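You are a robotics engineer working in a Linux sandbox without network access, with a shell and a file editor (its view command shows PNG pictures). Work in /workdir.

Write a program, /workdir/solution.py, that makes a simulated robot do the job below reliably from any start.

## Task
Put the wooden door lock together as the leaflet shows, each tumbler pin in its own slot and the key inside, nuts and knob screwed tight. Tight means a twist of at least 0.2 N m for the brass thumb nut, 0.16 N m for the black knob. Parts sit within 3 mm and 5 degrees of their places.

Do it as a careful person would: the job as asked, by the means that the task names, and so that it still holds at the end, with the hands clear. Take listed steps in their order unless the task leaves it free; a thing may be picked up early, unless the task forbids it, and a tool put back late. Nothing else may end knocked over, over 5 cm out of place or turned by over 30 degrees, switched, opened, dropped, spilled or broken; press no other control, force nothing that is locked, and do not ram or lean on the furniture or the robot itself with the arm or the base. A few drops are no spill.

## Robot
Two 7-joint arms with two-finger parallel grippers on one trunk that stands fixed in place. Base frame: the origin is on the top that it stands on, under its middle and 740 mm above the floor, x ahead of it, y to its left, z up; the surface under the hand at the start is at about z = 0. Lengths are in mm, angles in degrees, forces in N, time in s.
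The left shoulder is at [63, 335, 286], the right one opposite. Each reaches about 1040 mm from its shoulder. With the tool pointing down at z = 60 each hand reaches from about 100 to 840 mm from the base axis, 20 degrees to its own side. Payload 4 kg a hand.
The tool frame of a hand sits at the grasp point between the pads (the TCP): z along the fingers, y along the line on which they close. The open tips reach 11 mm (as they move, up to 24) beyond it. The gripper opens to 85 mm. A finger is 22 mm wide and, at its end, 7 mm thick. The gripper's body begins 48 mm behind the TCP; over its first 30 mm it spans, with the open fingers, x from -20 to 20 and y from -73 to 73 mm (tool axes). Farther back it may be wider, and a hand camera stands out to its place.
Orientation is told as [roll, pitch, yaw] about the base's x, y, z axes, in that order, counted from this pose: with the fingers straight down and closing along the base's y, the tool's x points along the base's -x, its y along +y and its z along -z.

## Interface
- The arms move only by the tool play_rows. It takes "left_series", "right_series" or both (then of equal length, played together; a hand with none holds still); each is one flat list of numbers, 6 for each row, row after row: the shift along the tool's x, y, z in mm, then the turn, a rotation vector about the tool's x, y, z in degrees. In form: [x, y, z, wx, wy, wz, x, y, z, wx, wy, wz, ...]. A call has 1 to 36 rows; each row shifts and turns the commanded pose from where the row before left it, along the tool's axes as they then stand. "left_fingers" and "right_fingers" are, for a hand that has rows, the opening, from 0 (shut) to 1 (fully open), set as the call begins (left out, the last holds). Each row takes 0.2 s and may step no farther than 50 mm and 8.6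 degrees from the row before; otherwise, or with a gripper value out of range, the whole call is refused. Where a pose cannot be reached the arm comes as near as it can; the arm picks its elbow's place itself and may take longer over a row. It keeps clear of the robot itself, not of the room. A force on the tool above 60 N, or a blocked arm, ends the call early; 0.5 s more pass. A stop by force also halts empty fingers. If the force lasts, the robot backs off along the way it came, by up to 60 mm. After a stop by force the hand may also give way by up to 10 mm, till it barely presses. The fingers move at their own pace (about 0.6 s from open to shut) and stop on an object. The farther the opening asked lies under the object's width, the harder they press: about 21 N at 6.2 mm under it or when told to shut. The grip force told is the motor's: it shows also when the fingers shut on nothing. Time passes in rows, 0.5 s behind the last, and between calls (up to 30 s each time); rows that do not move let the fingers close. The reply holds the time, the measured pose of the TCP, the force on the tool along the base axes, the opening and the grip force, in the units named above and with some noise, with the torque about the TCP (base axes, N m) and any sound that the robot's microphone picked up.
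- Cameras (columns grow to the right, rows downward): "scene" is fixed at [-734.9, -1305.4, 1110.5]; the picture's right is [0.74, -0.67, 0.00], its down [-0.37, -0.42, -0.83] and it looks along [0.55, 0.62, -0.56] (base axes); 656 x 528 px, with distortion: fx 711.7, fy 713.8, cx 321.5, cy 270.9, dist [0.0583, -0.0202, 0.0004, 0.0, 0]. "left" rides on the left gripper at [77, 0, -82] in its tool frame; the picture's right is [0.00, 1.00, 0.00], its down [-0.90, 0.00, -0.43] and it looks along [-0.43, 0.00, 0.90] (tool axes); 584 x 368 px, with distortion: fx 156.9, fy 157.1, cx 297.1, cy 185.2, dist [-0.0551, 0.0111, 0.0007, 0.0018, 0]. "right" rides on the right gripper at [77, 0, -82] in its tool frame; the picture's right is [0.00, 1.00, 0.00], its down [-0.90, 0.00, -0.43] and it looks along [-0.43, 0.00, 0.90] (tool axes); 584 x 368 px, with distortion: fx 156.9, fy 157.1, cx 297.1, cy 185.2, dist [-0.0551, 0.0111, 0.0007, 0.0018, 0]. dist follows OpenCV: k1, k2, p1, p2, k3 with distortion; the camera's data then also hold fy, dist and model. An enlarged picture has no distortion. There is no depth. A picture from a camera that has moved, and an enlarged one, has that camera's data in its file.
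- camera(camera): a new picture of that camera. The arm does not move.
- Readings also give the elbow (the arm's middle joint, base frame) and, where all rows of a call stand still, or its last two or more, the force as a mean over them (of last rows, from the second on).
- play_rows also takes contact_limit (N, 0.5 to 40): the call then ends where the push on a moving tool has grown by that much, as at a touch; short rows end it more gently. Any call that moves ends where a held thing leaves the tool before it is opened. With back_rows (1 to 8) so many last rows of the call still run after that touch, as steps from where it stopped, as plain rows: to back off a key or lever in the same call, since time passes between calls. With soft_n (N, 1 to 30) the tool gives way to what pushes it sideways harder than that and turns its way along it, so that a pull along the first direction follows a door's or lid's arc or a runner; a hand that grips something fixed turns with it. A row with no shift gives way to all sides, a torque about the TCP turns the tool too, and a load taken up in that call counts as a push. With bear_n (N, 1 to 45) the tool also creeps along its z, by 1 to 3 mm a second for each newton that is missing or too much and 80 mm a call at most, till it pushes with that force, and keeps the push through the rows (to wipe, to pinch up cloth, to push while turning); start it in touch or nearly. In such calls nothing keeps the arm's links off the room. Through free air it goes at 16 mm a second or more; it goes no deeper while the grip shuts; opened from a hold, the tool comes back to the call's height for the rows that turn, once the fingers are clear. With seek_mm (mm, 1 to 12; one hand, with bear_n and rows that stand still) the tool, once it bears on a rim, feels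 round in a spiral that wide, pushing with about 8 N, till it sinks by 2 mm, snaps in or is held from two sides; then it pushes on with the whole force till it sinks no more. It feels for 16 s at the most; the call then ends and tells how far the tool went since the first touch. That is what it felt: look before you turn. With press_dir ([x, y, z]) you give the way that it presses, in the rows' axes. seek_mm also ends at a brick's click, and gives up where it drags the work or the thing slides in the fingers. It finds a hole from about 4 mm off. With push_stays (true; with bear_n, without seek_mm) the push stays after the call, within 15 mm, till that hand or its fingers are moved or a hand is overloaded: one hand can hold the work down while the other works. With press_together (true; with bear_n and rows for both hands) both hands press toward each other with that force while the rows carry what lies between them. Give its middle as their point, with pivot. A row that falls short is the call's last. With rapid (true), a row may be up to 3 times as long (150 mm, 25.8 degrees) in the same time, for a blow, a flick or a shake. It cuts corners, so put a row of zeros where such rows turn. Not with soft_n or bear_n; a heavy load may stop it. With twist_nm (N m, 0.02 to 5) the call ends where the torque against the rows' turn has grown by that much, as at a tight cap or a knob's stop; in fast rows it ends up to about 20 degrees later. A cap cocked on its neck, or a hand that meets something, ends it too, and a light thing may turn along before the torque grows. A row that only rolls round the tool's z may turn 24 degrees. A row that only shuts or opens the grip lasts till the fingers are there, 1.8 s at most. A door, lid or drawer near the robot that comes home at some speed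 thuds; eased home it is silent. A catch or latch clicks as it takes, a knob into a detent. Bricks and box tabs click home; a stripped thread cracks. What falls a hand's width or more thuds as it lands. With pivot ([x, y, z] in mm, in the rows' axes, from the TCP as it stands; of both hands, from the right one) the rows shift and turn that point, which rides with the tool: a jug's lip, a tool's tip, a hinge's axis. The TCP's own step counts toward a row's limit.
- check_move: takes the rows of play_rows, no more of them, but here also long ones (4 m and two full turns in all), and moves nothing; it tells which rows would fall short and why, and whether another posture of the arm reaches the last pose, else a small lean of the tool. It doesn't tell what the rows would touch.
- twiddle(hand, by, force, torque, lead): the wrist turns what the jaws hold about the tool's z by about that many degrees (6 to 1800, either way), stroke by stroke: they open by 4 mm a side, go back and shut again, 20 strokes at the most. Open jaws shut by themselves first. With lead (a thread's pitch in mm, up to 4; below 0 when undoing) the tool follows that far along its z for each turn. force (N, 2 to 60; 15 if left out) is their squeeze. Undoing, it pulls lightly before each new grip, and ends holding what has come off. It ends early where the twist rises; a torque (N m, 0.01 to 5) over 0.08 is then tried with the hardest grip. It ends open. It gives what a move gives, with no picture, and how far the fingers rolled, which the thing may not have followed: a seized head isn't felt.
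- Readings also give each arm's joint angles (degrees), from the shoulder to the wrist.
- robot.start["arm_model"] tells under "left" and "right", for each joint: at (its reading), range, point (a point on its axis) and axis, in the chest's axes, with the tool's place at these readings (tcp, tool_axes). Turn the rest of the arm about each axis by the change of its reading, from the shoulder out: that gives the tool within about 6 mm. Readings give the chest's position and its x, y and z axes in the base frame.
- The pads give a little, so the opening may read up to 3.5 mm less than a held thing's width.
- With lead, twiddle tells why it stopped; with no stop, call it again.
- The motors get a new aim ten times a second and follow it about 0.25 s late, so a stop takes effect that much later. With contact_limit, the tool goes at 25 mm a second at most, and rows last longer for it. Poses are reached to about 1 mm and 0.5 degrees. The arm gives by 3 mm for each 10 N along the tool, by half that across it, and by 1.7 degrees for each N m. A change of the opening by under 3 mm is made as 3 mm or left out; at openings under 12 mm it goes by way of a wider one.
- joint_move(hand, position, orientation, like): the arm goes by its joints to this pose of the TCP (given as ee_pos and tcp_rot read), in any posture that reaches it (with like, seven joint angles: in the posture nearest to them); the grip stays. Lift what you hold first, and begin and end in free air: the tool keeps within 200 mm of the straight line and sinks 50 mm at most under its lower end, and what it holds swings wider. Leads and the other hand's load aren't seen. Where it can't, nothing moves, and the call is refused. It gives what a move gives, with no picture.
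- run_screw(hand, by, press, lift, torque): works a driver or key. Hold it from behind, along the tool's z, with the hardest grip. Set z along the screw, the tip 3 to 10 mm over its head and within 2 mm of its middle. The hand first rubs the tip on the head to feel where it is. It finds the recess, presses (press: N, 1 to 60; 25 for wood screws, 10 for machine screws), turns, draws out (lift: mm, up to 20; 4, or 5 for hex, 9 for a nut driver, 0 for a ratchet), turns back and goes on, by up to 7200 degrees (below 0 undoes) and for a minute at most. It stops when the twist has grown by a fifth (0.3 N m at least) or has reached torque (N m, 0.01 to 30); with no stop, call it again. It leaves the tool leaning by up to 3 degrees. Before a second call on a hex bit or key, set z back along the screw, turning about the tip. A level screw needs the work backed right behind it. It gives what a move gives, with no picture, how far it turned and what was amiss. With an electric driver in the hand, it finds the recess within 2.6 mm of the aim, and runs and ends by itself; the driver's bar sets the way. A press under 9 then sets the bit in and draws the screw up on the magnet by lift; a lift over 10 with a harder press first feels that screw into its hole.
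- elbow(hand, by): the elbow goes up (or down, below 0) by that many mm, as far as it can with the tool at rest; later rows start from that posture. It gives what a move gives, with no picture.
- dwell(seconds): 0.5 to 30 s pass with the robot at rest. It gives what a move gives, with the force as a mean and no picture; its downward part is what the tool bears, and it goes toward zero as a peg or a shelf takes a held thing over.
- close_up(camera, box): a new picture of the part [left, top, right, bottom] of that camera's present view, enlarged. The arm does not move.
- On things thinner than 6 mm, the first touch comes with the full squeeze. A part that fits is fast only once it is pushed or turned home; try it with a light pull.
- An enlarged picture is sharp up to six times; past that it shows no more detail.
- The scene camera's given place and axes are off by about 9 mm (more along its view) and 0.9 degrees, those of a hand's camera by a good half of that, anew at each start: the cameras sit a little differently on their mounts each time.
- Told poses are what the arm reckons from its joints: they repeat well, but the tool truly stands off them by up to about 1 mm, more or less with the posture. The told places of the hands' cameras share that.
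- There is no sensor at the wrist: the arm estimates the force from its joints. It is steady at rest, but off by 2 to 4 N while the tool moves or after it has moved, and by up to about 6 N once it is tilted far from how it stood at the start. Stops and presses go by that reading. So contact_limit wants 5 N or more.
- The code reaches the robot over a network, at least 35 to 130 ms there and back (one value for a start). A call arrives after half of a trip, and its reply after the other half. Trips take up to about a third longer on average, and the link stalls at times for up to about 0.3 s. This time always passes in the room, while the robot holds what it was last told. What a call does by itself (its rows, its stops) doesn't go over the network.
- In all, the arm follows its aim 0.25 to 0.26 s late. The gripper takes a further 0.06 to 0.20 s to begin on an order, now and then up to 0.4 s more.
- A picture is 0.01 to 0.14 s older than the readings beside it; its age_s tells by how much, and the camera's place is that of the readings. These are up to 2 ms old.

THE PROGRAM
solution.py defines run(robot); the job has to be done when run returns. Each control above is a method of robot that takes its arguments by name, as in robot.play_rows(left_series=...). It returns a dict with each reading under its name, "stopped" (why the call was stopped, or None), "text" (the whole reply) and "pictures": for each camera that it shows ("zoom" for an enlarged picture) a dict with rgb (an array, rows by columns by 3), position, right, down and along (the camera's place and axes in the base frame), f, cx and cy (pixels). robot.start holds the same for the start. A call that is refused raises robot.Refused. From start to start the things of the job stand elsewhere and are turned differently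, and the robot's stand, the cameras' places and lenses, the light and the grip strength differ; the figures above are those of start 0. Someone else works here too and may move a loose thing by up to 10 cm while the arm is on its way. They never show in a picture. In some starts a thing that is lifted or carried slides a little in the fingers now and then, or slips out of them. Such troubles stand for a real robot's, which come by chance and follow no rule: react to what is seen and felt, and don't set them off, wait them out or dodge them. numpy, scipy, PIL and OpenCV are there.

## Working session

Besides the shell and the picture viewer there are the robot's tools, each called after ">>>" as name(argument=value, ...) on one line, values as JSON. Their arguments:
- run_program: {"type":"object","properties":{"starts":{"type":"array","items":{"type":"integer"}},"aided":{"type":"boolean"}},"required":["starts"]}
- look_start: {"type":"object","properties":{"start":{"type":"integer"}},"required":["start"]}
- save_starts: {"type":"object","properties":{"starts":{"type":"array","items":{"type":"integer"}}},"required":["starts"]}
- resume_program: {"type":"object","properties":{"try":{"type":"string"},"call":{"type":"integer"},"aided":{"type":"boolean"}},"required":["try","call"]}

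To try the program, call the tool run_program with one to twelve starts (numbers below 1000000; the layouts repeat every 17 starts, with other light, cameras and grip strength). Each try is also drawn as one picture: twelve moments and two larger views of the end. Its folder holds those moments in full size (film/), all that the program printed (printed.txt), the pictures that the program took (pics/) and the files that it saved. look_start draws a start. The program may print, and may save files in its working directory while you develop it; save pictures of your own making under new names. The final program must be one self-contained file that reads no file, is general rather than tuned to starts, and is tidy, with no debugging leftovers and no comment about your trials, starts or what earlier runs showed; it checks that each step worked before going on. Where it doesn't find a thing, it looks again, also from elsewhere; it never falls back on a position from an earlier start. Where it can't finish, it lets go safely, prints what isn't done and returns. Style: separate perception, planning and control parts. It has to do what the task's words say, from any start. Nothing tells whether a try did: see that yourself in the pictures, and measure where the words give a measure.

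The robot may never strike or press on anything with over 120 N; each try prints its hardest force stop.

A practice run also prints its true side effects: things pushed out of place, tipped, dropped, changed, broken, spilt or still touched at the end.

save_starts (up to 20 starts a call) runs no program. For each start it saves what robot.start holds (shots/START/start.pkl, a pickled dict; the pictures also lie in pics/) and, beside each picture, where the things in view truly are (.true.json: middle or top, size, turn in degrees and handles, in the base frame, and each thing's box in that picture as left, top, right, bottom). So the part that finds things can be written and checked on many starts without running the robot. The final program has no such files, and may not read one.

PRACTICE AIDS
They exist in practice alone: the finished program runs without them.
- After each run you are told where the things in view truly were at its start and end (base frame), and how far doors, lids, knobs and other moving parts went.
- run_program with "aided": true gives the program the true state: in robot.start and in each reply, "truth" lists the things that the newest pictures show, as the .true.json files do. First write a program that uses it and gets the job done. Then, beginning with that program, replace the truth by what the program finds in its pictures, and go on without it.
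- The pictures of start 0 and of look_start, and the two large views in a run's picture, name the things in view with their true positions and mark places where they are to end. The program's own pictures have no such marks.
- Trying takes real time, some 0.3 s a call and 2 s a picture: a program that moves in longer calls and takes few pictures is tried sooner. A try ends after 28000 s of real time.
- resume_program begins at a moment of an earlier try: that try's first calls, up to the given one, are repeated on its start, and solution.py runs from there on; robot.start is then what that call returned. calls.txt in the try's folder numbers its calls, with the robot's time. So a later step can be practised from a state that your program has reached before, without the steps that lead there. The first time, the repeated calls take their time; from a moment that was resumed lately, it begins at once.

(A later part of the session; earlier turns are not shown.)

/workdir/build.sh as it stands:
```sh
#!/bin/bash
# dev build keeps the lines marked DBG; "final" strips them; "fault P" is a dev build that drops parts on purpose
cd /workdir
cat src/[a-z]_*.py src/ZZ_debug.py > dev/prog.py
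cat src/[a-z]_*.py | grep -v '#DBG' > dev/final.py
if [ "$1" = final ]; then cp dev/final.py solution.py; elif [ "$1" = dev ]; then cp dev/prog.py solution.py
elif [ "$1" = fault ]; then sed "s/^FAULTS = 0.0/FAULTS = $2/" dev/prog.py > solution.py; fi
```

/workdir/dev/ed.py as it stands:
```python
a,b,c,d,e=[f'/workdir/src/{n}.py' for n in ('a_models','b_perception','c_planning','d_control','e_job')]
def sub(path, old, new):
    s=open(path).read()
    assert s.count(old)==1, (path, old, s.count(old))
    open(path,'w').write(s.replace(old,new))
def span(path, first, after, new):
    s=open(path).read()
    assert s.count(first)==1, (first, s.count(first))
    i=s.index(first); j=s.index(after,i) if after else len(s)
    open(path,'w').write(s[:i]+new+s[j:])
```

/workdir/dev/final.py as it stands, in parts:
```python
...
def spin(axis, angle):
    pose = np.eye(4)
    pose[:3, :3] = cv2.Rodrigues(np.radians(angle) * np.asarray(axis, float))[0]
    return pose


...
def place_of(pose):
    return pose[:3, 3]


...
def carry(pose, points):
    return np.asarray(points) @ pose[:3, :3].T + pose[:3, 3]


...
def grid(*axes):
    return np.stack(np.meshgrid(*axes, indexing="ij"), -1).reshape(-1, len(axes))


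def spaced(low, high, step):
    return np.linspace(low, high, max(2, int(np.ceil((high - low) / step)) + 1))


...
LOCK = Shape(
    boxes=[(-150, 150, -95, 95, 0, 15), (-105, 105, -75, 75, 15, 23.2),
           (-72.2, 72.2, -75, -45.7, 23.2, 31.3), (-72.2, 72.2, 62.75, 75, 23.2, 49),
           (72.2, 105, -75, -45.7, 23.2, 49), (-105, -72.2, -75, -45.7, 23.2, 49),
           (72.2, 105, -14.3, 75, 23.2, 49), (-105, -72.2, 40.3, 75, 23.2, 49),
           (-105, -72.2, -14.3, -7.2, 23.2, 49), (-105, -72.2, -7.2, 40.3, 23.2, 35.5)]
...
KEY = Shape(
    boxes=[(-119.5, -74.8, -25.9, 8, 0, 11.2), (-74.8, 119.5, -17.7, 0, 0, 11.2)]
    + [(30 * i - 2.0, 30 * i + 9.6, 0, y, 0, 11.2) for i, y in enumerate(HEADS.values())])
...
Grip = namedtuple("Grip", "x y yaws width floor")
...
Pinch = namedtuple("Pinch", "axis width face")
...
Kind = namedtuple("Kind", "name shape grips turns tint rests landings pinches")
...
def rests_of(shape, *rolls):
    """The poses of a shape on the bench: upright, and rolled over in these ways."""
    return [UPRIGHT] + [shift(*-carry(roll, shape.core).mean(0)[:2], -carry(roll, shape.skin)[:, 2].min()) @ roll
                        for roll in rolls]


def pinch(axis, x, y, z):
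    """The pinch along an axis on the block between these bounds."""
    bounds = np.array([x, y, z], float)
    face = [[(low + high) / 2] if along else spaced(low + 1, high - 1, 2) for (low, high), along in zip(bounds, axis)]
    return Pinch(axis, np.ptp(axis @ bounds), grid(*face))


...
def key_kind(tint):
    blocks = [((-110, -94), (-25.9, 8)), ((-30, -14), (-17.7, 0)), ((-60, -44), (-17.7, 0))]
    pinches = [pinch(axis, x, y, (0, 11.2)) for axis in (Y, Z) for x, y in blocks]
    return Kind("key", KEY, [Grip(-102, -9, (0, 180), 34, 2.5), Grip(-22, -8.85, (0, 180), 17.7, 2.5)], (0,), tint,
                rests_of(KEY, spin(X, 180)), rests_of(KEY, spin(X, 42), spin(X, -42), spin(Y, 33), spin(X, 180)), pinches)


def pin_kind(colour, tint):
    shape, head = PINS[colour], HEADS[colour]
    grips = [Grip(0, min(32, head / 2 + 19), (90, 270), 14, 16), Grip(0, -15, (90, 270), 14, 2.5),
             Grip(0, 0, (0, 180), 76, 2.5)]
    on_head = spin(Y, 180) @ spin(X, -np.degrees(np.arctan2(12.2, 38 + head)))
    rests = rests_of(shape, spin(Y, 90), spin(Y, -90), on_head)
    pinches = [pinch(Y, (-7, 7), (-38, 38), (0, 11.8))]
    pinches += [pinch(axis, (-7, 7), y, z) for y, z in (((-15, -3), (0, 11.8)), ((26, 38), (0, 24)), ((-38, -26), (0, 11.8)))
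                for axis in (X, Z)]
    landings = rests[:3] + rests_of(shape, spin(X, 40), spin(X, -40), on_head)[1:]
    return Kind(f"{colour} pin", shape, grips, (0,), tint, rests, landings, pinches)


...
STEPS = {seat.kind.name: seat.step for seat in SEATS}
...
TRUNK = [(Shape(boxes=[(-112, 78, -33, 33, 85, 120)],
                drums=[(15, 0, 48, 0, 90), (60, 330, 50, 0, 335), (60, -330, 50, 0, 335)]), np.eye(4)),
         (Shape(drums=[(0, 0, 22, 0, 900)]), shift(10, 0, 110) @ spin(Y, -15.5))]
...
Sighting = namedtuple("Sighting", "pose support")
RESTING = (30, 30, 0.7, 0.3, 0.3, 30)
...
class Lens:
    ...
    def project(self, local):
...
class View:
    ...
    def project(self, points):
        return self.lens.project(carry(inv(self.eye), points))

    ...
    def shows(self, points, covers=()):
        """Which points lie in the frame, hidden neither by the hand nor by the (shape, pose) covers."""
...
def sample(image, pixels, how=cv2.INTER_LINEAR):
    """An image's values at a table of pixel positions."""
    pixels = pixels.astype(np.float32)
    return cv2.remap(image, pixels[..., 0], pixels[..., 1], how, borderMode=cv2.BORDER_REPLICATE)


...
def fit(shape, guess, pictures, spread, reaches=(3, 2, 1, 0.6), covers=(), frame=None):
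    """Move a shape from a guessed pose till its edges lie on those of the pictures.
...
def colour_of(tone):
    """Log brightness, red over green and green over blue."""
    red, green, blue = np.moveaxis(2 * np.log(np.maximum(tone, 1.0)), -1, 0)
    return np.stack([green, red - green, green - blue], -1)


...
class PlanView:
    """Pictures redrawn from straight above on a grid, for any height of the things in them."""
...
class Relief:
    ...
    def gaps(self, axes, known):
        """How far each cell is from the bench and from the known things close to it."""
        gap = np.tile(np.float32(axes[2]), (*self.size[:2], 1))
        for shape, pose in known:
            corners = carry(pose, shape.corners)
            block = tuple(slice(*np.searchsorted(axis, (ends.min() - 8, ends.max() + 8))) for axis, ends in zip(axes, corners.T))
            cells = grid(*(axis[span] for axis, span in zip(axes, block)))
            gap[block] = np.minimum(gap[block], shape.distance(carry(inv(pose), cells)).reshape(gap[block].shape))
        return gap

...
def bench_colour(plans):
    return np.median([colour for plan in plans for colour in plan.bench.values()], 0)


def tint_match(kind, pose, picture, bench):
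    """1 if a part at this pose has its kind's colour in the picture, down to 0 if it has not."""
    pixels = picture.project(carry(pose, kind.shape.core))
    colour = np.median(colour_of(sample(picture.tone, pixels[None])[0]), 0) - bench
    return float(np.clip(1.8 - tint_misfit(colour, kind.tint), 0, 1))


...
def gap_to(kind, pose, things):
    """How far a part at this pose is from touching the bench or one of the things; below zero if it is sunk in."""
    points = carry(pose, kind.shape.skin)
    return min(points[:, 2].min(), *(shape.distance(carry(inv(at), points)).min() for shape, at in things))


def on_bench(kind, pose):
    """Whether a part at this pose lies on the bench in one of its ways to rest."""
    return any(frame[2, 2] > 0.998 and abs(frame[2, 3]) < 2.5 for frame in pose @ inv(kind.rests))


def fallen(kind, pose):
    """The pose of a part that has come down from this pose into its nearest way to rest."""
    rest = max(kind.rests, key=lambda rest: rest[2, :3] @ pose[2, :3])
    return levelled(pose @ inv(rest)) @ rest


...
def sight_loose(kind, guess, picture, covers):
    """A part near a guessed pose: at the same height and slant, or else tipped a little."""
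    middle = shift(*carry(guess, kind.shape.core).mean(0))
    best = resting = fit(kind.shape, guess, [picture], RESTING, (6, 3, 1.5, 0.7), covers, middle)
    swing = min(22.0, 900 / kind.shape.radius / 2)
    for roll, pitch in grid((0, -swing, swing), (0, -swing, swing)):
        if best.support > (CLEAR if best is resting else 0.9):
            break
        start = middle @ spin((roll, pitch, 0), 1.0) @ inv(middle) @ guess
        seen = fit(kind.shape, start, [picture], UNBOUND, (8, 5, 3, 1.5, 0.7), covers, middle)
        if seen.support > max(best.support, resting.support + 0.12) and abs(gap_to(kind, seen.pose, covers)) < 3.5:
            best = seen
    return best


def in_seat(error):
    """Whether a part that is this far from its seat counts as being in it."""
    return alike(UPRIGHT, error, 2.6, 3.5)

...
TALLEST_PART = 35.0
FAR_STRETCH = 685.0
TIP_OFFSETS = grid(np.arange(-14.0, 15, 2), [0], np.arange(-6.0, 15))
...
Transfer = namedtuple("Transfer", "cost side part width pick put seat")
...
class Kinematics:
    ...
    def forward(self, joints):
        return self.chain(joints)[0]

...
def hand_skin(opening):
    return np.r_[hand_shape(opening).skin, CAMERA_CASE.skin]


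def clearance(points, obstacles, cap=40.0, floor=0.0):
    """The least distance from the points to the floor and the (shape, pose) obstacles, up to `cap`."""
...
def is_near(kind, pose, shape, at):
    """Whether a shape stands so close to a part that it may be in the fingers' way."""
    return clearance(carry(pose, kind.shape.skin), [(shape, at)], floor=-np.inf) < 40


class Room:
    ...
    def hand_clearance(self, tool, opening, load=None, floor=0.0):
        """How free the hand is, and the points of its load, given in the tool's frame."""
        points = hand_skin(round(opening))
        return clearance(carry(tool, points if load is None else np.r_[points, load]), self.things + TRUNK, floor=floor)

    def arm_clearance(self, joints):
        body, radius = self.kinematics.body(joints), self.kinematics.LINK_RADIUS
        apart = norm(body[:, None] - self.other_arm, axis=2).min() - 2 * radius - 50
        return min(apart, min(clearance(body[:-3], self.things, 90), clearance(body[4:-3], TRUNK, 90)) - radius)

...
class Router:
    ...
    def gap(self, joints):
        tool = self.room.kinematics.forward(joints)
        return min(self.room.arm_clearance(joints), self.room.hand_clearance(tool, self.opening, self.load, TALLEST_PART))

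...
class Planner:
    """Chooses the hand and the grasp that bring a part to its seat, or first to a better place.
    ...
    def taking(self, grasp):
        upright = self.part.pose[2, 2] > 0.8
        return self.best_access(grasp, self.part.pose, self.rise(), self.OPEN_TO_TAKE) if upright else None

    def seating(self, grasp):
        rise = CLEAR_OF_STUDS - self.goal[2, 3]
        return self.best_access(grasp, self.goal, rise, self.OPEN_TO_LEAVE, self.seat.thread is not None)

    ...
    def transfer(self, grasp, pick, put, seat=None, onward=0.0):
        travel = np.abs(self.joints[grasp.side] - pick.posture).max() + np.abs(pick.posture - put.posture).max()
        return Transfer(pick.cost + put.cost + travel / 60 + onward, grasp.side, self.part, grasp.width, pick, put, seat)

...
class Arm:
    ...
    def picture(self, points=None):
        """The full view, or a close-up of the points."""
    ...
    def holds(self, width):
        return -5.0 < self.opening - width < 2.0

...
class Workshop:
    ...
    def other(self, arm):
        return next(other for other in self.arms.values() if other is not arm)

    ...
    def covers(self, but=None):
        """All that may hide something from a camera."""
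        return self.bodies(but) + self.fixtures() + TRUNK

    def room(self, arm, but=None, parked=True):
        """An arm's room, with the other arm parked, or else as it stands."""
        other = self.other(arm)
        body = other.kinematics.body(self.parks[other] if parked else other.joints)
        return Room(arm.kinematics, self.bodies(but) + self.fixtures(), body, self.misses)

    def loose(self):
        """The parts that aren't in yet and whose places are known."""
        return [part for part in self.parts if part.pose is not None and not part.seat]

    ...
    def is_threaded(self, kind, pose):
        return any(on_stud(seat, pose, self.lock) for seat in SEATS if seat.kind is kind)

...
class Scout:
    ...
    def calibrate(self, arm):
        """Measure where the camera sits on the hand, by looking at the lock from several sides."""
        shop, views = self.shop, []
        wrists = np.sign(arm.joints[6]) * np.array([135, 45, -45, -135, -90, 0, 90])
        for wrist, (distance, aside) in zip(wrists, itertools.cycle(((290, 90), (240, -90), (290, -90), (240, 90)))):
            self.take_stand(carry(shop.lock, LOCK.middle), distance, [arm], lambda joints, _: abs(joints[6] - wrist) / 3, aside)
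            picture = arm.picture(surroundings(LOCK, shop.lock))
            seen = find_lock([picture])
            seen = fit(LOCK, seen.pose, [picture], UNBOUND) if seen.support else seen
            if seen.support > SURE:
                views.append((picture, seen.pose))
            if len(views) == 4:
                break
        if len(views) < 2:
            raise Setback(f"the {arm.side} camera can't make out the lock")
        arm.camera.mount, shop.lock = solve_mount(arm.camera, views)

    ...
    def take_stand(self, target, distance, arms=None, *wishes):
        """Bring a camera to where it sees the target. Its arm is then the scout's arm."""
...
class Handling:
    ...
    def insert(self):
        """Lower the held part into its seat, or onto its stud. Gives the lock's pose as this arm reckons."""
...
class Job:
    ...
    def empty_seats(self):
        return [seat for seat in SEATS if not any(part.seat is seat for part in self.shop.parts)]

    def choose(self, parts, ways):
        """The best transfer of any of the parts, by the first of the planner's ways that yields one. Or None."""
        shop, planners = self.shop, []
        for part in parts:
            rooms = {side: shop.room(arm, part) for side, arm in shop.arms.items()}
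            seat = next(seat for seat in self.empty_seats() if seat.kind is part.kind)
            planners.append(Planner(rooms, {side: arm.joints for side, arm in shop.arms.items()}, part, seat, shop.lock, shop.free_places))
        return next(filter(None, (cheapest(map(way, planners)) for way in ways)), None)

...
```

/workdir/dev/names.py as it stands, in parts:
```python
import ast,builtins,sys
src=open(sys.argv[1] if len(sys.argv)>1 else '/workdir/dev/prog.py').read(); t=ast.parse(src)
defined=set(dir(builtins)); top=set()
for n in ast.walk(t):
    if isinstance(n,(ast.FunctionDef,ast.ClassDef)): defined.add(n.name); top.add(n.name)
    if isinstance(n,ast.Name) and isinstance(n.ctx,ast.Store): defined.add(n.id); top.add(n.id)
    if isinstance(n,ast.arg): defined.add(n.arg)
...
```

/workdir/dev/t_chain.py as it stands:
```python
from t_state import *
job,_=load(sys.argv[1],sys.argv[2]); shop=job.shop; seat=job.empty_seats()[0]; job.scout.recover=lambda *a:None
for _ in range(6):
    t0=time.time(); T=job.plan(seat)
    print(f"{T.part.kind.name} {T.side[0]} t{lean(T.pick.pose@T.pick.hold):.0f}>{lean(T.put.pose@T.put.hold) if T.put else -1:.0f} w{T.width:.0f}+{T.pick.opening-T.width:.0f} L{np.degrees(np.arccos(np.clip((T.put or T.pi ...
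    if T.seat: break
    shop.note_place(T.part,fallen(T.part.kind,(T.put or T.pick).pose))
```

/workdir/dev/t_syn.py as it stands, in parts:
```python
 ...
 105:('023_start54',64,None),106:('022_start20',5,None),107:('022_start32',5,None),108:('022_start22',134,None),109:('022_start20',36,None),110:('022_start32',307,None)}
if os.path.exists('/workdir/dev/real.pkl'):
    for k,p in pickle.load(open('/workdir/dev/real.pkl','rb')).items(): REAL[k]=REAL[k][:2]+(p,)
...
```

```bash
cd /workdir; grep -v kept runs/025_start58/log.txt | cut -c1-220 | sed -n 1,110p
```

```text
  858.6 #503 FLIP right 0.0 0.0 [305.19 75.11 0.02 | -0.00 -0.00 -135.07]
  877.4 #508 resting key [0.24 -1.24 0.58 | -0.02 -0.01 -0.11] 0.81
  881.1 #511 resting key [0.04 0.11 0.81 | -0.04 0.08 -0.04] 0.84
  882.5 #512 gripped 18.1 24.5
  884.2 #514 held key [-0.20 0.22 -0.93 | -0.07 -0.32 0.02] 0.91 18.1
  895.7 #516 held key [-0.08 -0.28 0.05 | -0.03 0.02 -0.01] 0.92 18.1
  905.9 #523 resting key [0.10 0.51 0.51 | -0.01 -0.00 -0.08] 0.84
  905.9 #523 FLIP left 60.0 87.0 [152.63 -100.57 74.48 | -56.79 137.34 16.82]
  926.0 #528 resting key [0.48 -1.28 -0.05 | -0.07 0.06 0.02] 0.81
  929.7 #531 resting key [-0.13 0.37 0.50 | -0.03 0.01 -0.03] 0.72
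  931.5 #532 gripped 34.0 24.5
  933.2 #534 held key [0.30 -0.00 0.11 | 0.22 0.09 -0.17] 0.69 34.0
  943.7 #537 held key [-2.18 0.07 2.64 | 0.07 0.89 0.02] 0.67 34.0
  954.3 #544 resting key [-6.83 -7.16 -2.84 | -1.88 -1.78 0.21] 0.59
  954.3 #546 lead key [80.29 -182.17 0.79 | 0.09 -0.12 44.58] 0.41 -> [80.07 -182.58 0.72 | 0.03 -0.06 44.59] 0.5 0.14
  954.3 #547 lead key [122.44 -140.73 0.62 | 0.06 -0.04 44.51] 0.37 -> [123.88 -139.08 0.86 | 0.12 -0.09 44.54] 0.58 0.58
  954.3 #548 lead key [135.25 -128.20 0.47 | 0.03 0.04 44.46] 0.34 -> [131.76 -131.11 0.66 | 0.08 -0.02 44.42] 0.53 0.53
  954.3 #549 lead key [101.47 -161.29 0.83 | 0.06 -0.05 44.59] 0.32 -> [102.22 -160.58 1.19 | -0.03 0.12 44.53] 0.5 0.38
  954.3 #549 FLIPPED [165.99 -97.36 14.04 | -68.11 165.57 3.77]
  954.3 #549 PLAN key left relay tilt 2.58 (0, 0, np.float64(27.7), None) 19.03 37.7
  970.9 #553 resting key [-7.36 -1.41 2.22 | -2.48 1.51 0.08] 0.82
  970.9 #553 PLAN key left relay tilt 59.83 (87, 33, np.float64(43.9), None) 77.24 53.9
  981.3 #557 resting key [0.32 0.97 0.34 | 5.03 0.03 0.16] 0.82
  985.4 #560 resting key [0.29 -0.25 -0.61 | 0.04 0.03 -0.07] 0.73
  987.4 #561 gripped 34.0 24.6
  989.0 #563 held key [0.30 -0.03 0.11 | 0.05 -0.00 -0.11] 0.67 34.0
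  991.7 #564 SETBACK the left arm was stopped: stopped (left hand): the held thing left the tool; the commanded pose is now the measured one [254.70 -17.70 110.10 | 61.01 -106.02 18.38] 0.0
  999.9 #574 lead key [195.42 -102.15 10.92 | -49.17 173.11 -0.14] 0.68 -> [195.46 -102.12 10.96 | -49.18 173.11 -0.32] 0.68 0.68
  999.9 #575 lead key [137.96 -137.53 0.09 | -0.01 -0.02 31.65] 0.52 -> [138.04 -137.36 0.25 | 0.02 -0.02 31.66] 0.55 0.55
  999.9 #576 lead key [163.52 -121.73 0.26 | 0.00 -0.02 31.66] 0.41 -> [163.61 -121.58 0.63 | -0.01 -0.06 31.67] 0.43 0.38
  999.9 #577 lead key [170.02 -117.75 11.32 | 49.13 -173.16 0.02] 0.4 -> [170.03 -117.68 11.57 | 49.01 -173.15 0.09] 0.41 0.31
 1014.9 #583 lead key [195.32 -102.35 11.17 | -49.10 173.06 -0.58] 0.72 -> [195.23 -102.58 10.96 | -49.08 172.99 -0.84] 0.82 0.82
 1014.9 #583 HUNT key [195.24 -102.59 5.36 | -49.08 172.99 -0.84] 0.82 [{'centre': [195.0, -103.0, 6.0], 'yaw': -148.0, 'tilt': 180, 'foot_top_z': [0.0, 12.0]}]
 1027.2 #585 lockfit [-0.76 0.11 -0.02 | -0.00 -0.00 0.06] 0.97
 1027.2 #586 CHECK bar [0.66 0.58 0.22 | -0.01 -0.00 0.21] 0.83
 1027.2 #587 CHECK yellow pin [0.23 -0.15 0.44 | -0.01 0.01 -0.09] 1.0
 1027.2 #588 CHECK red pin [-0.51 -0.21 0.04 | -0.02 -0.00 -0.04] 0.97
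 1027.2 #589 CHECK cream pin [-0.26 0.27 0.35 | -0.01 0.00 0.24] 0.99
 1027.2 #590 CHECK black pin [-0.14 -0.02 -0.01 | -0.01 0.00 0.08] 0.98
 1027.2 #590 PLAN key left relay tilt 60.0 (87, 33, np.float64(43.9), None) 73.49 42.9
 1037.4 #593 resting key [0.00 0.88 -0.39 | 0.06 0.04 0.05] 0.82
 1041.0 #596 resting key [0.51 -0.30 -0.02 | 0.06 0.04 -0.01] 0.85
 1043.0 #597 gripped 34.0 24.9
 1044.6 #599 held key [0.28 -0.08 0.14 | 0.01 -0.14 0.13] 0.71 34.0
 1054.7 #602 held key [-0.11 0.33 -0.01 | 0.02 -0.07 -0.06] 0.66 34.0
 1065.3 #609 resting key [-13.68 0.77 2.70 | -3.67 0.45 -0.33] 0.93
 1065.3 #609 PLAN key left relay tilt 3.7 (0, 0, 27.7, None) 5.33 37.7
 1074.5 #613 resting key [3.12 1.93 -1.96 | 4.65 -0.40 0.17] 0.81
 1078.6 #616 resting key [-0.06 -0.11 0.53 | -0.05 0.02 -0.03] 0.8
 1080.0 #617 gripped 18.1 24.8
 1081.7 #619 held key [0.14 -0.25 -0.01 | -0.04 0.04 0.16] 0.92 18.1
 1082.8 #621 held key [-0.00 -0.03 0.02 | -0.04 0.03 0.01] 0.95 18.1
 1093.1 #628 resting key [-0.11 -0.04 0.15 | -0.03 -0.05 -0.07] 0.84
 1093.1 #628 PLAN key left  tilt 0.0 (0, 0, 44, None) 2.67 54
 1096.2 #631 resting key [0.17 -0.15 0.20 | -0.02 -0.07 0.04] 0.78
 1099.9 #634 resting key [-0.09 -0.16 0.70 | 0.02 -0.12 -0.09] 0.72
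 1102.1 #635 gripped 34.0 24.7
 1103.8 #637 held key [-0.31 -0.08 0.04 | -0.01 -0.05 0.14] 0.73 34.0
 1107.7 #640 held key [0.09 0.07 0.10 | 0.01 -0.02 -0.05] 0.73 34.0
 1107.7 #641 lockfit [-0.52 -0.15 -0.06 | 0.02 0.01 0.07] 0.99
 1107.7 #641 off [0.88 0.11 55.97 | 0.18 0.16 0.01]
 1109.7 #643 held key [-0.00 0.04 -0.00 | -0.00 0.04 0.03] 0.74 34.0
 1109.7 #644 lockfit [-0.54 -0.19 0.16 | 0.03 -0.03 0.07] 0.96
 1109.7 #644 off [0.12 0.07 17.44 | 0.17 0.05 -0.11]
 1114.8 #647 down False [0.23 0.34 0.97 | 0.17 -0.24 -0.01] [-0.6, -0.9, 2.3]
 1114.8 #648 held key [0.01 0.07 -0.05 | 0.02 0.13 -0.06] 0.74 34.0
 1114.8 #648 seated [0.24 0.37 1.25 | 0.19 -0.37 0.04]
 1120.4 #653 CHECK key [0.33 0.18 0.42 | -0.01 0.02 0.03] 0.74
```

View /workdir/runs/025_start58/film.png

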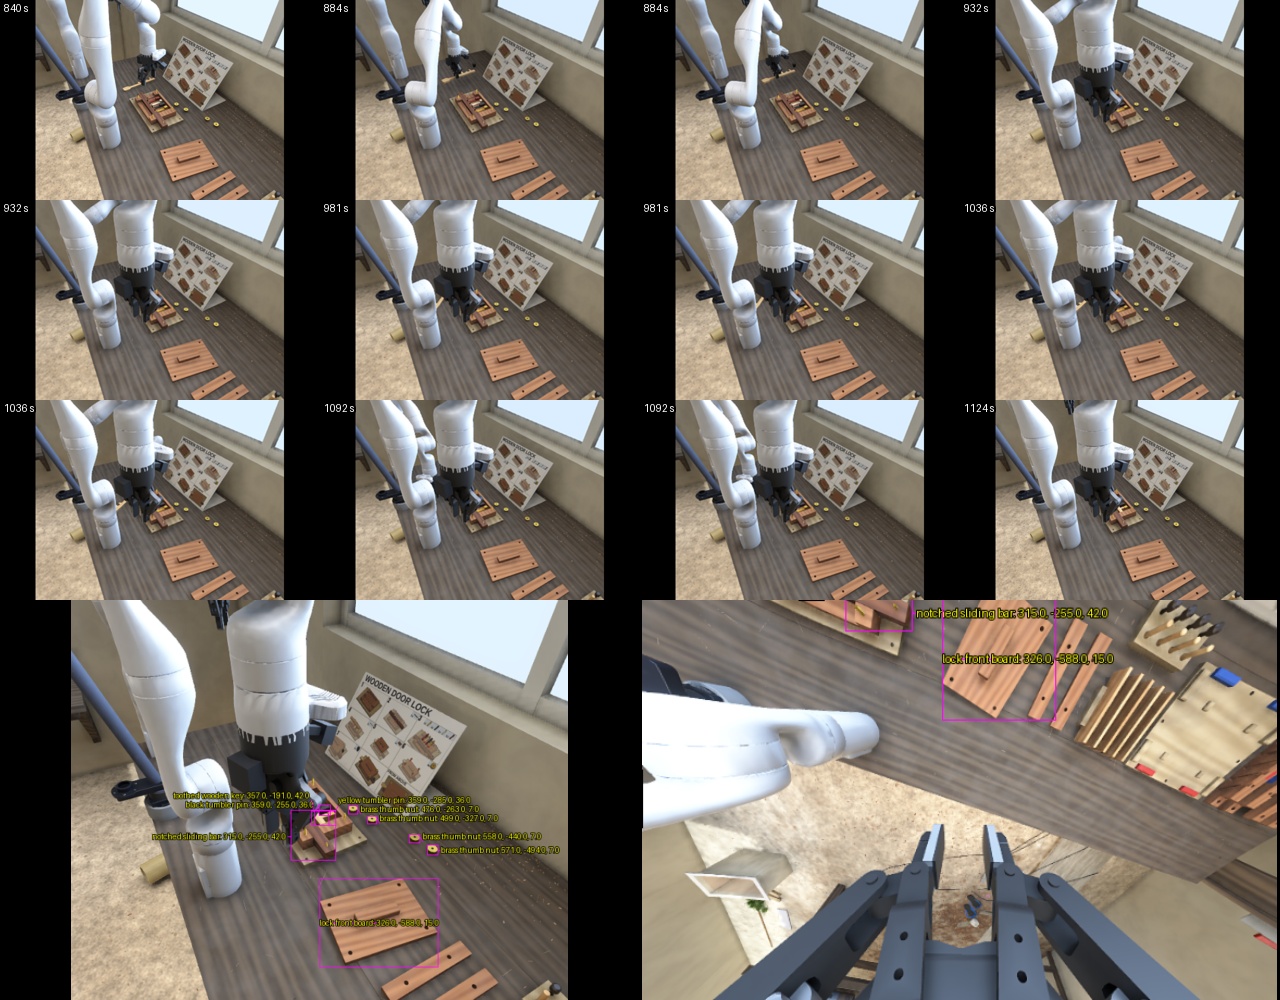

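```bash
cd /workdir; cat > /tmp/e3.py <<'EOF'
import sys; sys.path.insert(0,'/workdir/dev')
from ed import *
sub(b,'''        if seen.support > max(best.support, resting.support + 0.12) and abs(gap_to(kind, seen.pose, covers)) < 3.5:
            best = seen
    return best
''','''        if seen.support > max(best.support, resting.support + 0.12) and abs(gap_to(kind, seen.pose, covers)) < 3.5:
            best = seen
    if best is not resting:
        flat = fit(kind.shape, fallen(kind, best.pose), [picture], RESTING, (4, 2, 1, 0.7), covers, middle)
        if flat.support > best.support - 0.12 and gap_to(kind, flat.pose, covers) > -3.5:
            return flat
    return best
''')
EOF
python /tmp/e3.py; ./build.sh; awk 'length>120 {print FILENAME":"FNR": "length": "$0}' dev/final.py
```

```text
dev/final.py:217: 121:         """Directions all round the body, and for each the starts and the ends of dashes along the edges seen from there.
dev/final.py:307: 122:                 rests_of(KEY, spin(X, 180)), rests_of(KEY, spin(X, 42), spin(X, -42), spin(Y, 33), spin(X, 180)), pinches)
dev/final.py:317: 125:     pinches += [pinch(axis, (-7, 7), y, z) for y, z in (((-15, -3), (0, 11.8)), ((26, 38), (0, 24)), ((-38, -26), (0, 11.8)))
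dev/final.py:326: 124:     pinches = [Pinch(Y, 2 * radius, grid([0], [0], spaced(low, high, 0.5))), pinch(Z, (-7, 7), (-7, 7), (0, shape.high[2]))]
dev/final.py:620: 123:                 self.bench[picture] = np.median(colour_of(sample(picture.tone, picture.project(bare)[None, :30000])[0]), 0)
dev/final.py:629: 122:                 shown = cv2.erode(picture.shows(points, self.covers).reshape(self.size).astype(np.uint8), np.ones((3, 3)))
dev/final.py:633: 123:                 tone = sample(cv2.GaussianBlur(picture.tone, (0, 0), blur), picture.project(points).reshape(*self.size, 2))
dev/final.py:722: 121:         return cv2.warpAffine(np.float32(image), warp, image.shape[1::-1], flags=cv2.INTER_LINEAR | cv2.WARP_INVERSE_MAP)
dev/final.py:729: 129:             block = tuple(slice(*np.searchsorted(axis, (ends.min() - 8, ends.max() + 8))) for axis, ends in zip(axes, corners.T))
dev/final.py:873: 124:     """Sightings of a kind of part that lies on the bench as one of the rests, clear of the other things, the best first."""
dev/final.py:901: 121:     """A part fitted to all the pictures that show it. It counts for less if it seems to float, and not if it is sunk."""
dev/final.py:1257: 122:             if gap > min(1.9, extra / 2 - 0.4) and clearance(carry(tool, hand_skin(round(opening))), TRUNK[:1], 12) > 1.9:
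dev/final.py:1262: 122:         cost = (extras[0] - extra) / 4 + max(0, stretch - FAR_STRETCH, 290 - stretch) / 8 + max(0, abs(low[6]) - 120) / 15
dev/final.py:1331: 122:         return min(self.room.arm_clearance(joints), self.room.hand_clearance(tool, self.opening, self.load, TALLEST_PART))
dev/final.py:1430: 138:         lowest = [(carry(at @ tips, TIP_OFFSETS) + (carry(at @ tips, hand) - place_of(at @ tips)).min(0))[:, 2] for at in (pose, landing)]
dev/final.py:1491: 121:         return Transfer(pick.cost + put.cost + travel / 60 + onward, grasp.side, self.part, grasp.width, pick, put, seat)
dev/final.py:1521: 126:                     options.append(self.transfer(first, self.taking(first), put, None, onward.cost + self.seating(last).cost))
dev/final.py:1564: 131:         for (cost, hold, width, fall), side in itertools.product(sorted(holds.values(), key=lambda option: option[0]), self.rooms):
dev/final.py:1772: 133:         return [other for other in self.loose() if other is not part and is_near(part.kind, part.pose, other.kind.shape, other.pose)]
dev/final.py:1779: 132:         parts = [part for part in self.loose() if not on_bench(part.kind, part.pose) and not self.is_threaded(part.kind, part.pose)]
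dev/final.py:1781: 121:         return sorted(parts, key=lambda part: (STEPS[part.kind.name], carry(part.pose, part.kind.shape.middle)[2]))[::-1]
dev/final.py:1798: 138:         spots = carry(self.lock, sorted(grid(np.arange(-560, 421 - part.kind.shape.radius, 35), np.arange(-250, 271, 35), [0]), key=norm))
dev/final.py:1868: 128:             self.take_stand(carry(shop.lock, LOCK.middle), distance, [arm], lambda joints, _: abs(joints[6] - wrist) / 3, aside)
dev/final.py:1935: 124:         return PlanView(pictures, centre, (-half, -half), (half, half), 1.5 if radius < 30 else 2.0, self.shop.covers(part))
dev/final.py:1943: 124:             sightings.append(Sighting(seen.pose, seen.support * tint_match(kind, seen.pose, picture, bench_colour([plan]))))
dev/final.py:2296: 139:             planners.append(Planner(rooms, {side: arm.joints for side, arm in shop.arms.items()}, part, seat, shop.lock, shop.free_places))
dev/final.py:2349: 131:                 self.review_due |= seat.step in self.REVIEWED_STEPS and all(other.step > seat.step for other in self.empty_seats())
```

```bash
cd /workdir; cat > /tmp/e4.py <<'EOF'
import sys; sys.path.insert(0,'/workdir/dev')
from ed import *
sub(a,'"""Directions all round the body, and for each the starts and the ends of dashes along the edges seen from there.','"""Directions all round the body, and for each the starts and ends of dashes along the edges seen from there.')
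sub(a,'''    return Kind("key", KEY, [Grip(-102, -9, (0, 180), 34, 2.5), Grip(-22, -8.85, (0, 180), 17.7, 2.5)], (0,), tint,
                rests_of(KEY, spin(X, 180)), rests_of(KEY, spin(X, 42), spin(X, -42), spin(Y, 33), spin(X, 180)), pinches)''',
'''    grips = [Grip(-102, -9, (0, 180), 34, 2.5), Grip(-22, -8.85, (0, 180), 17.7, 2.5)]
    landings = rests_of(KEY, spin(X, 42), spin(X, -42), spin(Y, 33), spin(X, 180))
    return Kind("key", KEY, grips, (0,), tint, rests_of(KEY, spin(X, 180)), landings, pinches)''')
sub(a,'''    pinches = [pinch(Y, (-7, 7), (-38, 38), (0, 11.8))]
    pinches += [pinch(axis, (-7, 7), y, z) for y, z in (((-15, -3), (0, 11.8)), ((26, 38), (0, 24)), ((-38, -26), (0, 11.8)))
                for axis in (X, Z)]
''','''    blocks = [((-15, -3), (0, 11.8)), ((26, 38), (0, 24)), ((-38, -26), (0, 11.8))]
    pinches = [pinch(Y, (-7, 7), (-38, 38), (0, 11.8))]
    pinches += [pinch(axis, (-7, 7), y, z) for y, z in blocks for axis in (X, Z)]
''')
sub(a,'''    pinches = [Pinch(Y, 2 * radius, grid([0], [0], spaced(low, high, 0.5))), pinch(Z, (-7, 7), (-7, 7), (0, shape.high[2]))]''',
'''    pinches = [Pinch(Y, 2 * radius, grid([0], [0], spaced(low, high, 0.5))),
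               pinch(Z, (-7, 7), (-7, 7), (0, shape.high[2]))]''')
sub(b,'''                self.bench[picture] = np.median(colour_of(sample(picture.tone, picture.project(bare)[None, :30000])[0]), 0)''',
'''                tones = sample(picture.tone, picture.project(bare)[None, :30000])[0]
                self.bench[picture] = np.median(colour_of(tones), 0)''')
sub(b,'''                shown = cv2.erode(picture.shows(points, self.covers).reshape(self.size).astype(np.uint8), np.ones((3, 3)))''',
'''                shown = cv2.erode(np.uint8(picture.shows(points, self.covers).reshape(self.size)), np.ones((3, 3)))''')
sub(b,'''                tone = sample(cv2.GaussianBlur(picture.tone, (0, 0), blur), picture.project(points).reshape(*self.size, 2))''',
'''                pixels = picture.project(points).reshape(*self.size, 2)
                tone = sample(cv2.GaussianBlur(picture.tone, (0, 0), blur), pixels)''')
sub(b,'''        return cv2.warpAffine(np.float32(image), warp, image.shape[1::-1], flags=cv2.INTER_LINEAR | cv2.WARP_INVERSE_MAP)''',
'''        flags = cv2.INTER_LINEAR | cv2.WARP_INVERSE_MAP
        return cv2.warpAffine(np.float32(image), warp, image.shape[1::-1], flags=flags)''')
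sub(b,'''            corners = carry(pose, shape.corners)
            block = tuple(slice(*np.searchsorted(axis, (ends.min() - 8, ends.max() + 8))) for axis, ends in zip(axes, corners.T))''',
'''            block = tuple(slice(*np.searchsorted(axis, (ends.min() - 8, ends.max() + 8)))
                          for axis, ends in zip(axes, carry(pose, shape.corners).T))''')
sub(b,'"""Sightings of a kind of part that lies on the bench as one of the rests, clear of the other things, the best first."""','"""Sightings of a part that lies on the bench as one of the rests, clear of the other things, the best first."""')
sub(b,'"""A part fitted to all the pictures that show it. It counts for less if it seems to float, and not if it is sunk."""','"""A part fitted to all the pictures that show it. It counts for less if it floats, and not if it is sunk."""')
sub(c,'''            if gap > min(1.9, extra / 2 - 0.4) and clearance(carry(tool, hand_skin(round(opening))), TRUNK[:1], 12) > 1.9:
                break
        else:
            return None
        stretch = self.kinematics.stretch(tool)
        cost = (extras[0] - extra) / 4 + max(0, stretch - FAR_STRETCH, 290 - stretch) / 8 + max(0, abs(low[6]) - 120) / 15
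''','''            from_trunk = clearance(carry(tool, hand_skin(round(opening))), TRUNK[:1], 12)
            if gap > min(1.9, extra / 2 - 0.4) and from_trunk > 1.9:
                break
        else:
            return None
        stretch = self.kinematics.stretch(tool)
        strain = max(0, stretch - FAR_STRETCH, 290 - stretch) / 8 + max(0, abs(low[6]) - 120) / 15
        cost = (extras[0] - extra) / 4 + strain
''')
sub(c,'''        tool = self.room.kinematics.forward(joints)
        return min(self.room.arm_clearance(joints), self.room.hand_clearance(tool, self.opening, self.load, TALLEST_PART))''',
'''        room, tool = self.room, self.room.kinematics.forward(joints)
        return min(room.arm_clearance(joints), room.hand_clearance(tool, self.opening, self.load, TALLEST_PART))''')
sub(c,'''        lowest = [(carry(at @ tips, TIP_OFFSETS) + (carry(at @ tips, hand) - place_of(at @ tips)).min(0))[:, 2] for at in (pose, landing)]''',
'''        lowest = [carry(at, TIP_OFFSETS)[:, 2] + (hand @ at[2, :3]).min() for at in (pose @ tips, landing @ tips)]''')
sub(c,'''        return Transfer(pick.cost + put.cost + travel / 60 + onward, grasp.side, self.part, grasp.width, pick, put, seat)''',
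'''        cost = pick.cost + put.cost + travel / 60 + onward
        return Transfer(cost, grasp.side, self.part, grasp.width, pick, put, seat)''')
sub(c,'''                    options.append(self.transfer(first, self.taking(first), put, None, onward.cost + self.seating(last).cost))''',
'''                    cost = onward.cost + self.seating(last).cost
                    options.append(self.transfer(first, self.taking(first), put, None, cost))''')
sub(c,'''        for (cost, hold, width, fall), side in itertools.product(sorted(holds.values(), key=lambda option: option[0]), self.rooms):''',
'''        holds = sorted(holds.values(), key=lambda option: option[0])
        for (cost, hold, width, fall), side in itertools.product(holds, self.rooms):''')
sub(e,'''        return [other for other in self.loose() if other is not part and is_near(part.kind, part.pose, other.kind.shape, other.pose)]''',
'''        return [other for other in self.loose()
                if other is not part and is_near(part.kind, part.pose, other.kind.shape, other.pose)]''')
sub(e,'''        parts = [part for part in self.loose() if not on_bench(part.kind, part.pose) and not self.is_threaded(part.kind, part.pose)]
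        parts += [part for part in self.parts if part.seat and part.seat.step > seat.step]
        return sorted(parts, key=lambda part: (STEPS[part.kind.name], carry(part.pose, part.kind.shape.middle)[2]))[::-1]''',
'''        def rank(part):
            return STEPS[part.kind.name], carry(part.pose, part.kind.shape.middle)[2]

        strays = [part for part in self.loose()
                  if not on_bench(part.kind, part.pose) and not self.is_threaded(part.kind, part.pose)]
        later = [part for part in self.parts if part.seat and part.seat.step > seat.step]
        return sorted(strays + later, key=rank, reverse=True)''')
sub(e,'''        spots = carry(self.lock, sorted(grid(np.arange(-560, 421 - part.kind.shape.radius, 35), np.arange(-250, 271, 35), [0]), key=norm))''',
'''        spots = grid(np.arange(-560, 421 - part.kind.shape.radius, 35), np.arange(-250, 271, 35), [0])
        spots = carry(self.lock, sorted(spots, key=norm))''')
sub(e,'''        shop, views = self.shop, []
        wrists''','''        shop, views, middle = self.shop, [], carry(self.shop.lock, LOCK.middle)
        wrists''')
sub(e,'self.take_stand(carry(shop.lock, LOCK.middle), distance, [arm], lambda','self.take_stand(middle, distance, [arm], lambda')
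sub(e,'''        return PlanView(pictures, centre, (-half, -half), (half, half), 1.5 if radius < 30 else 2.0, self.shop.covers(part))''',
'''        cell = 1.5 if radius < 30 else 2.0
        return PlanView(pictures, centre, (-half, -half), (half, half), cell, self.shop.covers(part))''')
sub(e,'''            sightings.append(Sighting(seen.pose, seen.support * tint_match(kind, seen.pose, picture, bench_colour([plan]))))''',
'''            match = tint_match(kind, seen.pose, picture, bench_colour([plan]))
            sightings.append(Sighting(seen.pose, seen.support * match))''')
sub(e,'''        shop, planners = self.shop, []
        for part in parts:''','''        shop, planners = self.shop, []
        joints = {side: arm.joints for side, arm in shop.arms.items()}
        for part in parts:''')
sub(e,'Planner(rooms, {side: arm.joints for side, arm in shop.arms.items()}, part,','Planner(rooms, joints, part,')
sub(e,'''                self.review_due |= seat.step in self.REVIEWED_STEPS and all(other.step > seat.step for other in self.empty_seats())''',
'''                step_done = all(other.step > seat.step for other in self.empty_seats())
                self.review_due |= step_done and seat.step in self.REVIEWED_STEPS''')
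EOF
python /tmp/e4.py; ./build.sh; awk 'length>120 {print FILENAME":"FNR": "length": "$0}' dev/final.py; python dev/names.py dev/final.py; cd dev; (OMP_NUM_THREADS=1 python t_plan.py 0 1 2 3 > /tmp/p1.txt 2>&1 &); OMP_NUM_THREADS=1 python t_chain.py 023_start58 0497;  OMP_NUM_THREADS=1 python t_plan.py 4 10; sleep 20; cat /tmp/p1.txt
```

```text
undefined set() unused {'_', 'run'}
key l t0>0 w18+20 L180 c22| [351.24 74.61 11.22 | 166.34 68.78 0.00] 5
key l t60>87 w34+20 L33 c74| [168.46 -72.75 65.09 | 38.65 15.98 -130.48] 2
key l t0>0 w34+20 L0 c3| [357.16 -190.96 35.51 | 0.00 0.00 -90.07] 1
4 58s bar:r red:lt55(o9) cre:lt12> cre:l(r4) bla:l(r4) yel:l(r4) key:r fro:rt25 nut:l240 nut:r240 nut:l240 nut:lt12240 kno:l240
10 35s bar:l red:r(r6) cre:l(r4) bla:lt25> bla:l(r4) yel:l(r4) key:l fro:lt25 nut:l240 nut:r240 nut:r240 nut:r240 kno:l240
0 33s bar:l red:l(r6) cre:l(r4) bla:l(r4) yel:r(r4) key:l fro:rt12 nut:r240 nut:rt12168 nut:r240 nut:lt12240 kno:r240
1 39s bar:r red:lt25(r6) cre:lt12(r4) bla:l(r4) yel:l(r4) key:l fro:lt55SKEW24> fro:lt55 nut:l240 nut:r240 nut:l240 nut:rt12240 kno:rt12132
2 43s bar:l red:r(r6) cre:lt12>(o9) cre:l(r4) bla:l(r4) yel:l(r4) key:l fro:r nut:l240 nut:l240 nut:r240 nut:r240 kno:l240
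```

```bash
cd /workdir; ./build.sh fault 0.6
```

```text
(no output)
```

>>> run_program(starts=[60,63,65,56], aided=true)

```text
start 60: the program ran to its end; ended at 2915 s after 1550 calls; force stops 0; side effects: none; picture: runs/026_start60/film.png
truly, at the start (base frame, mm): notched sliding bar middle [360.0, 271.0, 18.0], turned -1.0 degrees; red tumbler pin middle [167.0, 54.0, 12.0], turned -117.0 degrees; cream tumbler pin middle [475.0, 355.0, 12.0], turned 94.0 degrees; black tumbler pin middle [241.0, 347.0, 12.0], turned -71.0 degrees; yellow tumbler pin middle [331.0, 192.0, 12.0], turned 107.0 degrees; toothed wooden key middle [403.0, 48.0, 6.0], turned -170.0 degrees; lock front board middle [302.0, -462.0, 15.0], turned 73.0 degrees; brass thumb nut middle [575.0, -429.0, 7.0], turned -132.0 degrees; brass thumb nut middle [496.0, -275.0, 7.0], turned 27.0 degrees; brass thumb nut middle [470.0, -73.0, 7.0], turned -99.0 degrees; brass thumb nut middle [494.0, -175.0, 7.0], turned 33.0 degrees; black knob middle [323.0, 409.0, 16.0], turned -80.0 degrees; lock leaflet middle [641.0, -85.0, 133.0], turned -89.0 degrees
truly, at the end (base frame, mm): notched sliding bar middle [315.0, -153.0, 42.0], turned -90.0 degrees; red tumbler pin middle [360.0, -95.0, 36.0], turned -91.0 degrees; cream tumbler pin middle [360.0, -125.0, 36.0], turned -90.0 degrees; black tumbler pin middle [360.0, -155.0, 36.0], turned -91.0 degrees; yellow tumbler pin middle [359.0, -185.0, 36.0], turned -91.0 degrees; toothed wooden key middle [357.0, -90.0, 42.0], turned -90.0 degrees; lock front board middle [346.0, -140.0, 64.0], turned -90.0 degrees; brass thumb nut middle [286.0, -52.0, 69.0], turned -26.0 degrees; brass thumb nut middle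 [404.0, -228.0, 69.0], turned -103.0 degrees; brass thumb nut middle [404.0, -52.0, 69.0], turned -91.0 degrees; brass thumb nut middle [286.0, -228.0, 69.0], turned -15.0 degrees; black knob middle [315.0, -283.0, 64.0], turned -170.0 degrees
Trying again: INJECTED drop.
Trying again: the fingers met something on their way to the bar.
Trying again: INJECTED drop.
Trying again: the left arm finds no clear way.
Trying again: INJECTED drop.
Trying again: the left arm finds no clear way.
Trying again: INJECTED drop.
Trying again: the key isn't where it was.
Trying again: INJECTED drop.
Trying again: INJECTED drop.
The lock is together.

start 63: the program ran to its end; ended at 2739 s after 1436 calls; force stops 0; side effects: none; picture: runs/026_start63/film.png
truly, at the start (base frame, mm): notched sliding bar middle [418.0, 392.0, 18.0], turned -166.0 degrees; red tumbler pin middle [408.0, 205.0, 12.0], turned -101.0 degrees; cream tumbler pin middle [218.0, 13.0, 12.0], turned -49.0 degrees; black tumbler pin middle [208.0, 250.0, 12.0], turned -28.0 degrees; yellow tumbler pin middle [470.0, -58.0, 12.0], turned -4.0 degrees; toothed wooden key middle [385.0, 99.0, 6.0], turned -4.0 degrees; lock front board middle [279.0, -448.0, 15.0], turned -69.0 degrees; brass thumb nut middle [534.0, -24.0, 7.0], turned 7.0 degrees; brass thumb nut middle [528.0, -138.0, 7.0], turned -69.0 degrees; brass thumb nut middle [516.0, -318.0, 7.0], turned -25.0 degrees; brass thumb nut middle [159.0, -228.0, 7.0], turned -78.0 degrees; black knob middle [610.0, 221.0, 16.0], turned -106.0 degrees; lock leaflet middle [679.0, -141.0, 133.0], turned -91.0 degrees
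truly, at the end (base frame, mm): notched sliding bar middle [315.0, -155.0, 42.0], turned -90.0 degrees; red tumbler pin middle [361.0, -95.0, 36.0], turned -90.0 degrees; cream tumbler pin middle [359.0, -125.0, 36.0], turned -90.0 degrees; black tumbler pin middle [360.0, -155.0, 36.0], turned -90.0 degrees; yellow tumbler pin middle [359.0, -185.0, 36.0], turned -90.0 degrees; toothed wooden key middle [358.0, -92.0, 42.0], turned -90.0 degrees; lock front board middle [345.0, -141.0, 64.0], turned 90.0 degrees; brass thumb nut middle [286.0, -52.0, 69.0], turned 50.0 degrees; brass thumb nut middle [404.0, -52.0, 69.0], turned -66.0 degrees; brass thumb nut middle [404.0, -228.0, 69.0], turned 170.0 degrees; brass thumb nut middle [286.0, -228.0, 69.0], turned -93.0 degrees; black knob middle [315.0, -285.0, 64.0], turned -172.0 degrees
Trying again: INJECTED drop.
Trying again: INJECTED drop.
Trying again: INJECTED drop.
Trying again: the left arm was stopped: stopped in row 5 (left hand): the held thing left the tool; the commanded pose is now the measured one.
Trying again: the right arm finds no clear way.
Trying again: the right arm finds no clear way.
Trying again: INJECTED drop.
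Trying again: INJECTED drop.
Trying again: INJECTED drop.
Trying again: the left arm was stopped: stopped (left hand): the held thing left the tool; the commanded pose is now the measured one.
Trying again: the left arm was stopped: stopped (left hand): the held thing left the tool; the commanded pose is now the measured one.
The lock is together.

start 65: the program ran to its end; ended at 2023 s after 1058 calls; force stops 0; side effects: none; picture: runs/026_start65/film.png
truly, at the start (base frame, mm): notched sliding bar middle [492.0, 299.0, 18.0], turned 26.0 degrees; red tumbler pin middle [416.0, 160.0, 12.0], turned -20.0 degrees; cream tumbler pin middle [421.0, 436.0, 12.0], turned 118.0 degrees; black tumbler pin middle [195.0, -84.0, 12.0], turned 31.0 degrees; yellow tumbler pin middle [180.0, 247.0, 12.0], turned 138.0 degrees; toothed wooden key middle [365.0, 70.0, 6.0], turned -2.0 degrees; lock front board middle [243.0, -417.0, 15.0], turned 110.0 degrees; brass thumb nut middle [481.0, -156.0, 7.0], turned -147.0 degrees; brass thumb nut middle [454.0, -289.0, 7.0], turned 37.0 degrees; brass thumb nut middle [562.0, -463.0, 7.0], turned 169.0 degrees; brass thumb nut middle [647.0, -376.0, 7.0], turned -1.0 degrees; black knob middle [220.0, 362.0, 16.0], turned -60.0 degrees; lock leaflet middle [628.0, -98.0, 133.0], turned -94.0 degrees; cover bead middle [345.0, -631.0, 6.0], turned 0.0 degrees
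truly, at the end (base frame, mm): notched sliding bar middle [315.0, -153.0, 42.0], turned -90.0 degrees; red tumbler pin middle [359.0, -95.0, 36.0], turned -90.0 degrees; cream tumbler pin middle [360.0, -125.0, 36.0], turned -91.0 degrees; black tumbler pin middle [359.0, -155.0, 36.0], turned -91.0 degrees; yellow tumbler pin middle [360.0, -185.0, 36.0], turned -91.0 degrees; toothed wooden key middle [357.0, -91.0, 42.0], turned -90.0 degrees; lock front board middle [346.0, -141.0, 64.0], turned 90.0 degrees; brass thumb nut middle [404.0, -52.0, 69.0], turned -166.0 degrees; brass thumb nut middle [286.0, -228.0, 68.0], turned 44.0 degrees; brass thumb nut middle [404.0, -228.0, 69.0], turned 110.0 degrees; brass thumb nut middle [286.0, -52.0, 69.0], turned 179.0 degrees; black knob middle [315.0, -283.0, 64.0], turned 61.0 degrees; louvre slat middle [320.0, -760.0, 30.0], turned 76.0 degrees
Trying again: the bar has been moved.
Trying again: INJECTED drop.
Trying again: the left arm finds no clear way.
Trying again: the left arm finds no clear way.
Trying again: INJECTED drop.
Trying again: INJECTED drop.
Trying again: INJECTED drop.
The lock is together.

start 56: the program ran to its end; ended at 1978 s after 1139 calls; force stops 0; side effects: none; picture: runs/026_start56/film.png
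truly, at the start (base frame, mm): notched sliding bar middle [149.0, 89.0, 18.0], turned 90.0 degrees; red tumbler pin middle [299.0, 38.0, 12.0], turned -176.0 degrees; cream tumbler pin middle [222.0, -42.0, 12.0], turned -23.0 degrees; black tumbler pin middle [384.0, -185.0, 12.0], turned 50.0 degrees; yellow tumbler pin middle [296.0, 134.0, 12.0], turned -24.0 degrees; toothed wooden key middle [379.0, 18.0, 6.0], turned 99.0 degrees; lock front board middle [926.0, -121.0, 15.0], turned -6.0 degrees; brass thumb nut middle [625.0, 109.0, 7.0], turned -5.0 degrees; brass thumb nut middle [896.0, 214.0, 7.0], turned -31.0 degrees; brass thumb nut middle [559.0, 143.0, 7.0], turned -66.0 degrees; brass thumb nut middle [638.0, -153.0, 7.0], turned 159.0 degrees; black knob middle [-12.0, 121.0, 16.0], turned 67.0 degrees; lock leaflet middle [557.0, 312.0, 133.0], turned -2.0 degrees
truly, at the end (base frame, mm): notched sliding bar middle [605.0, -35.0, 42.0], turned 0.0 degrees; red tumbler pin middle [545.0, 10.0, 36.0], turned 1.0 degrees; cream tumbler pin middle [575.0, 10.0, 36.0], turned 1.0 degrees; black tumbler pin middle [605.0, 10.0, 36.0], turned 1.0 degrees; yellow tumbler pin middle [635.0, 10.0, 36.0], turned 0.0 degrees; toothed wooden key middle [542.0, 7.0, 42.0], turned 0.0 degrees; lock front board middle [590.0, -4.0, 64.0], turned 0.0 degrees; brass thumb nut middle [678.0, 54.0, 69.0], turned 36.0 degrees; brass thumb nut middle [502.0, -64.0, 68.0], turned -32.0 degrees; brass thumb nut middle [502.0, 54.0, 69.0], turned -93.0 degrees; brass thumb nut middle [678.0, -64.0, 68.0], turned 155.0 degrees; black knob middle [735.0, -35.0, 64.0], turned -36.0 degrees; lock leaflet middle [557.0, 312.0, 133.0], turned -2.0 degrees
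Trying again: INJECTED drop.
Trying again: the fingers didn't close on the red pin.
Trying again: INJECTED drop.
Trying again: the front board doesn't sit.
Trying again: INJECTED drop.
Trying again: INJECTED drop.
The lock is together.
```

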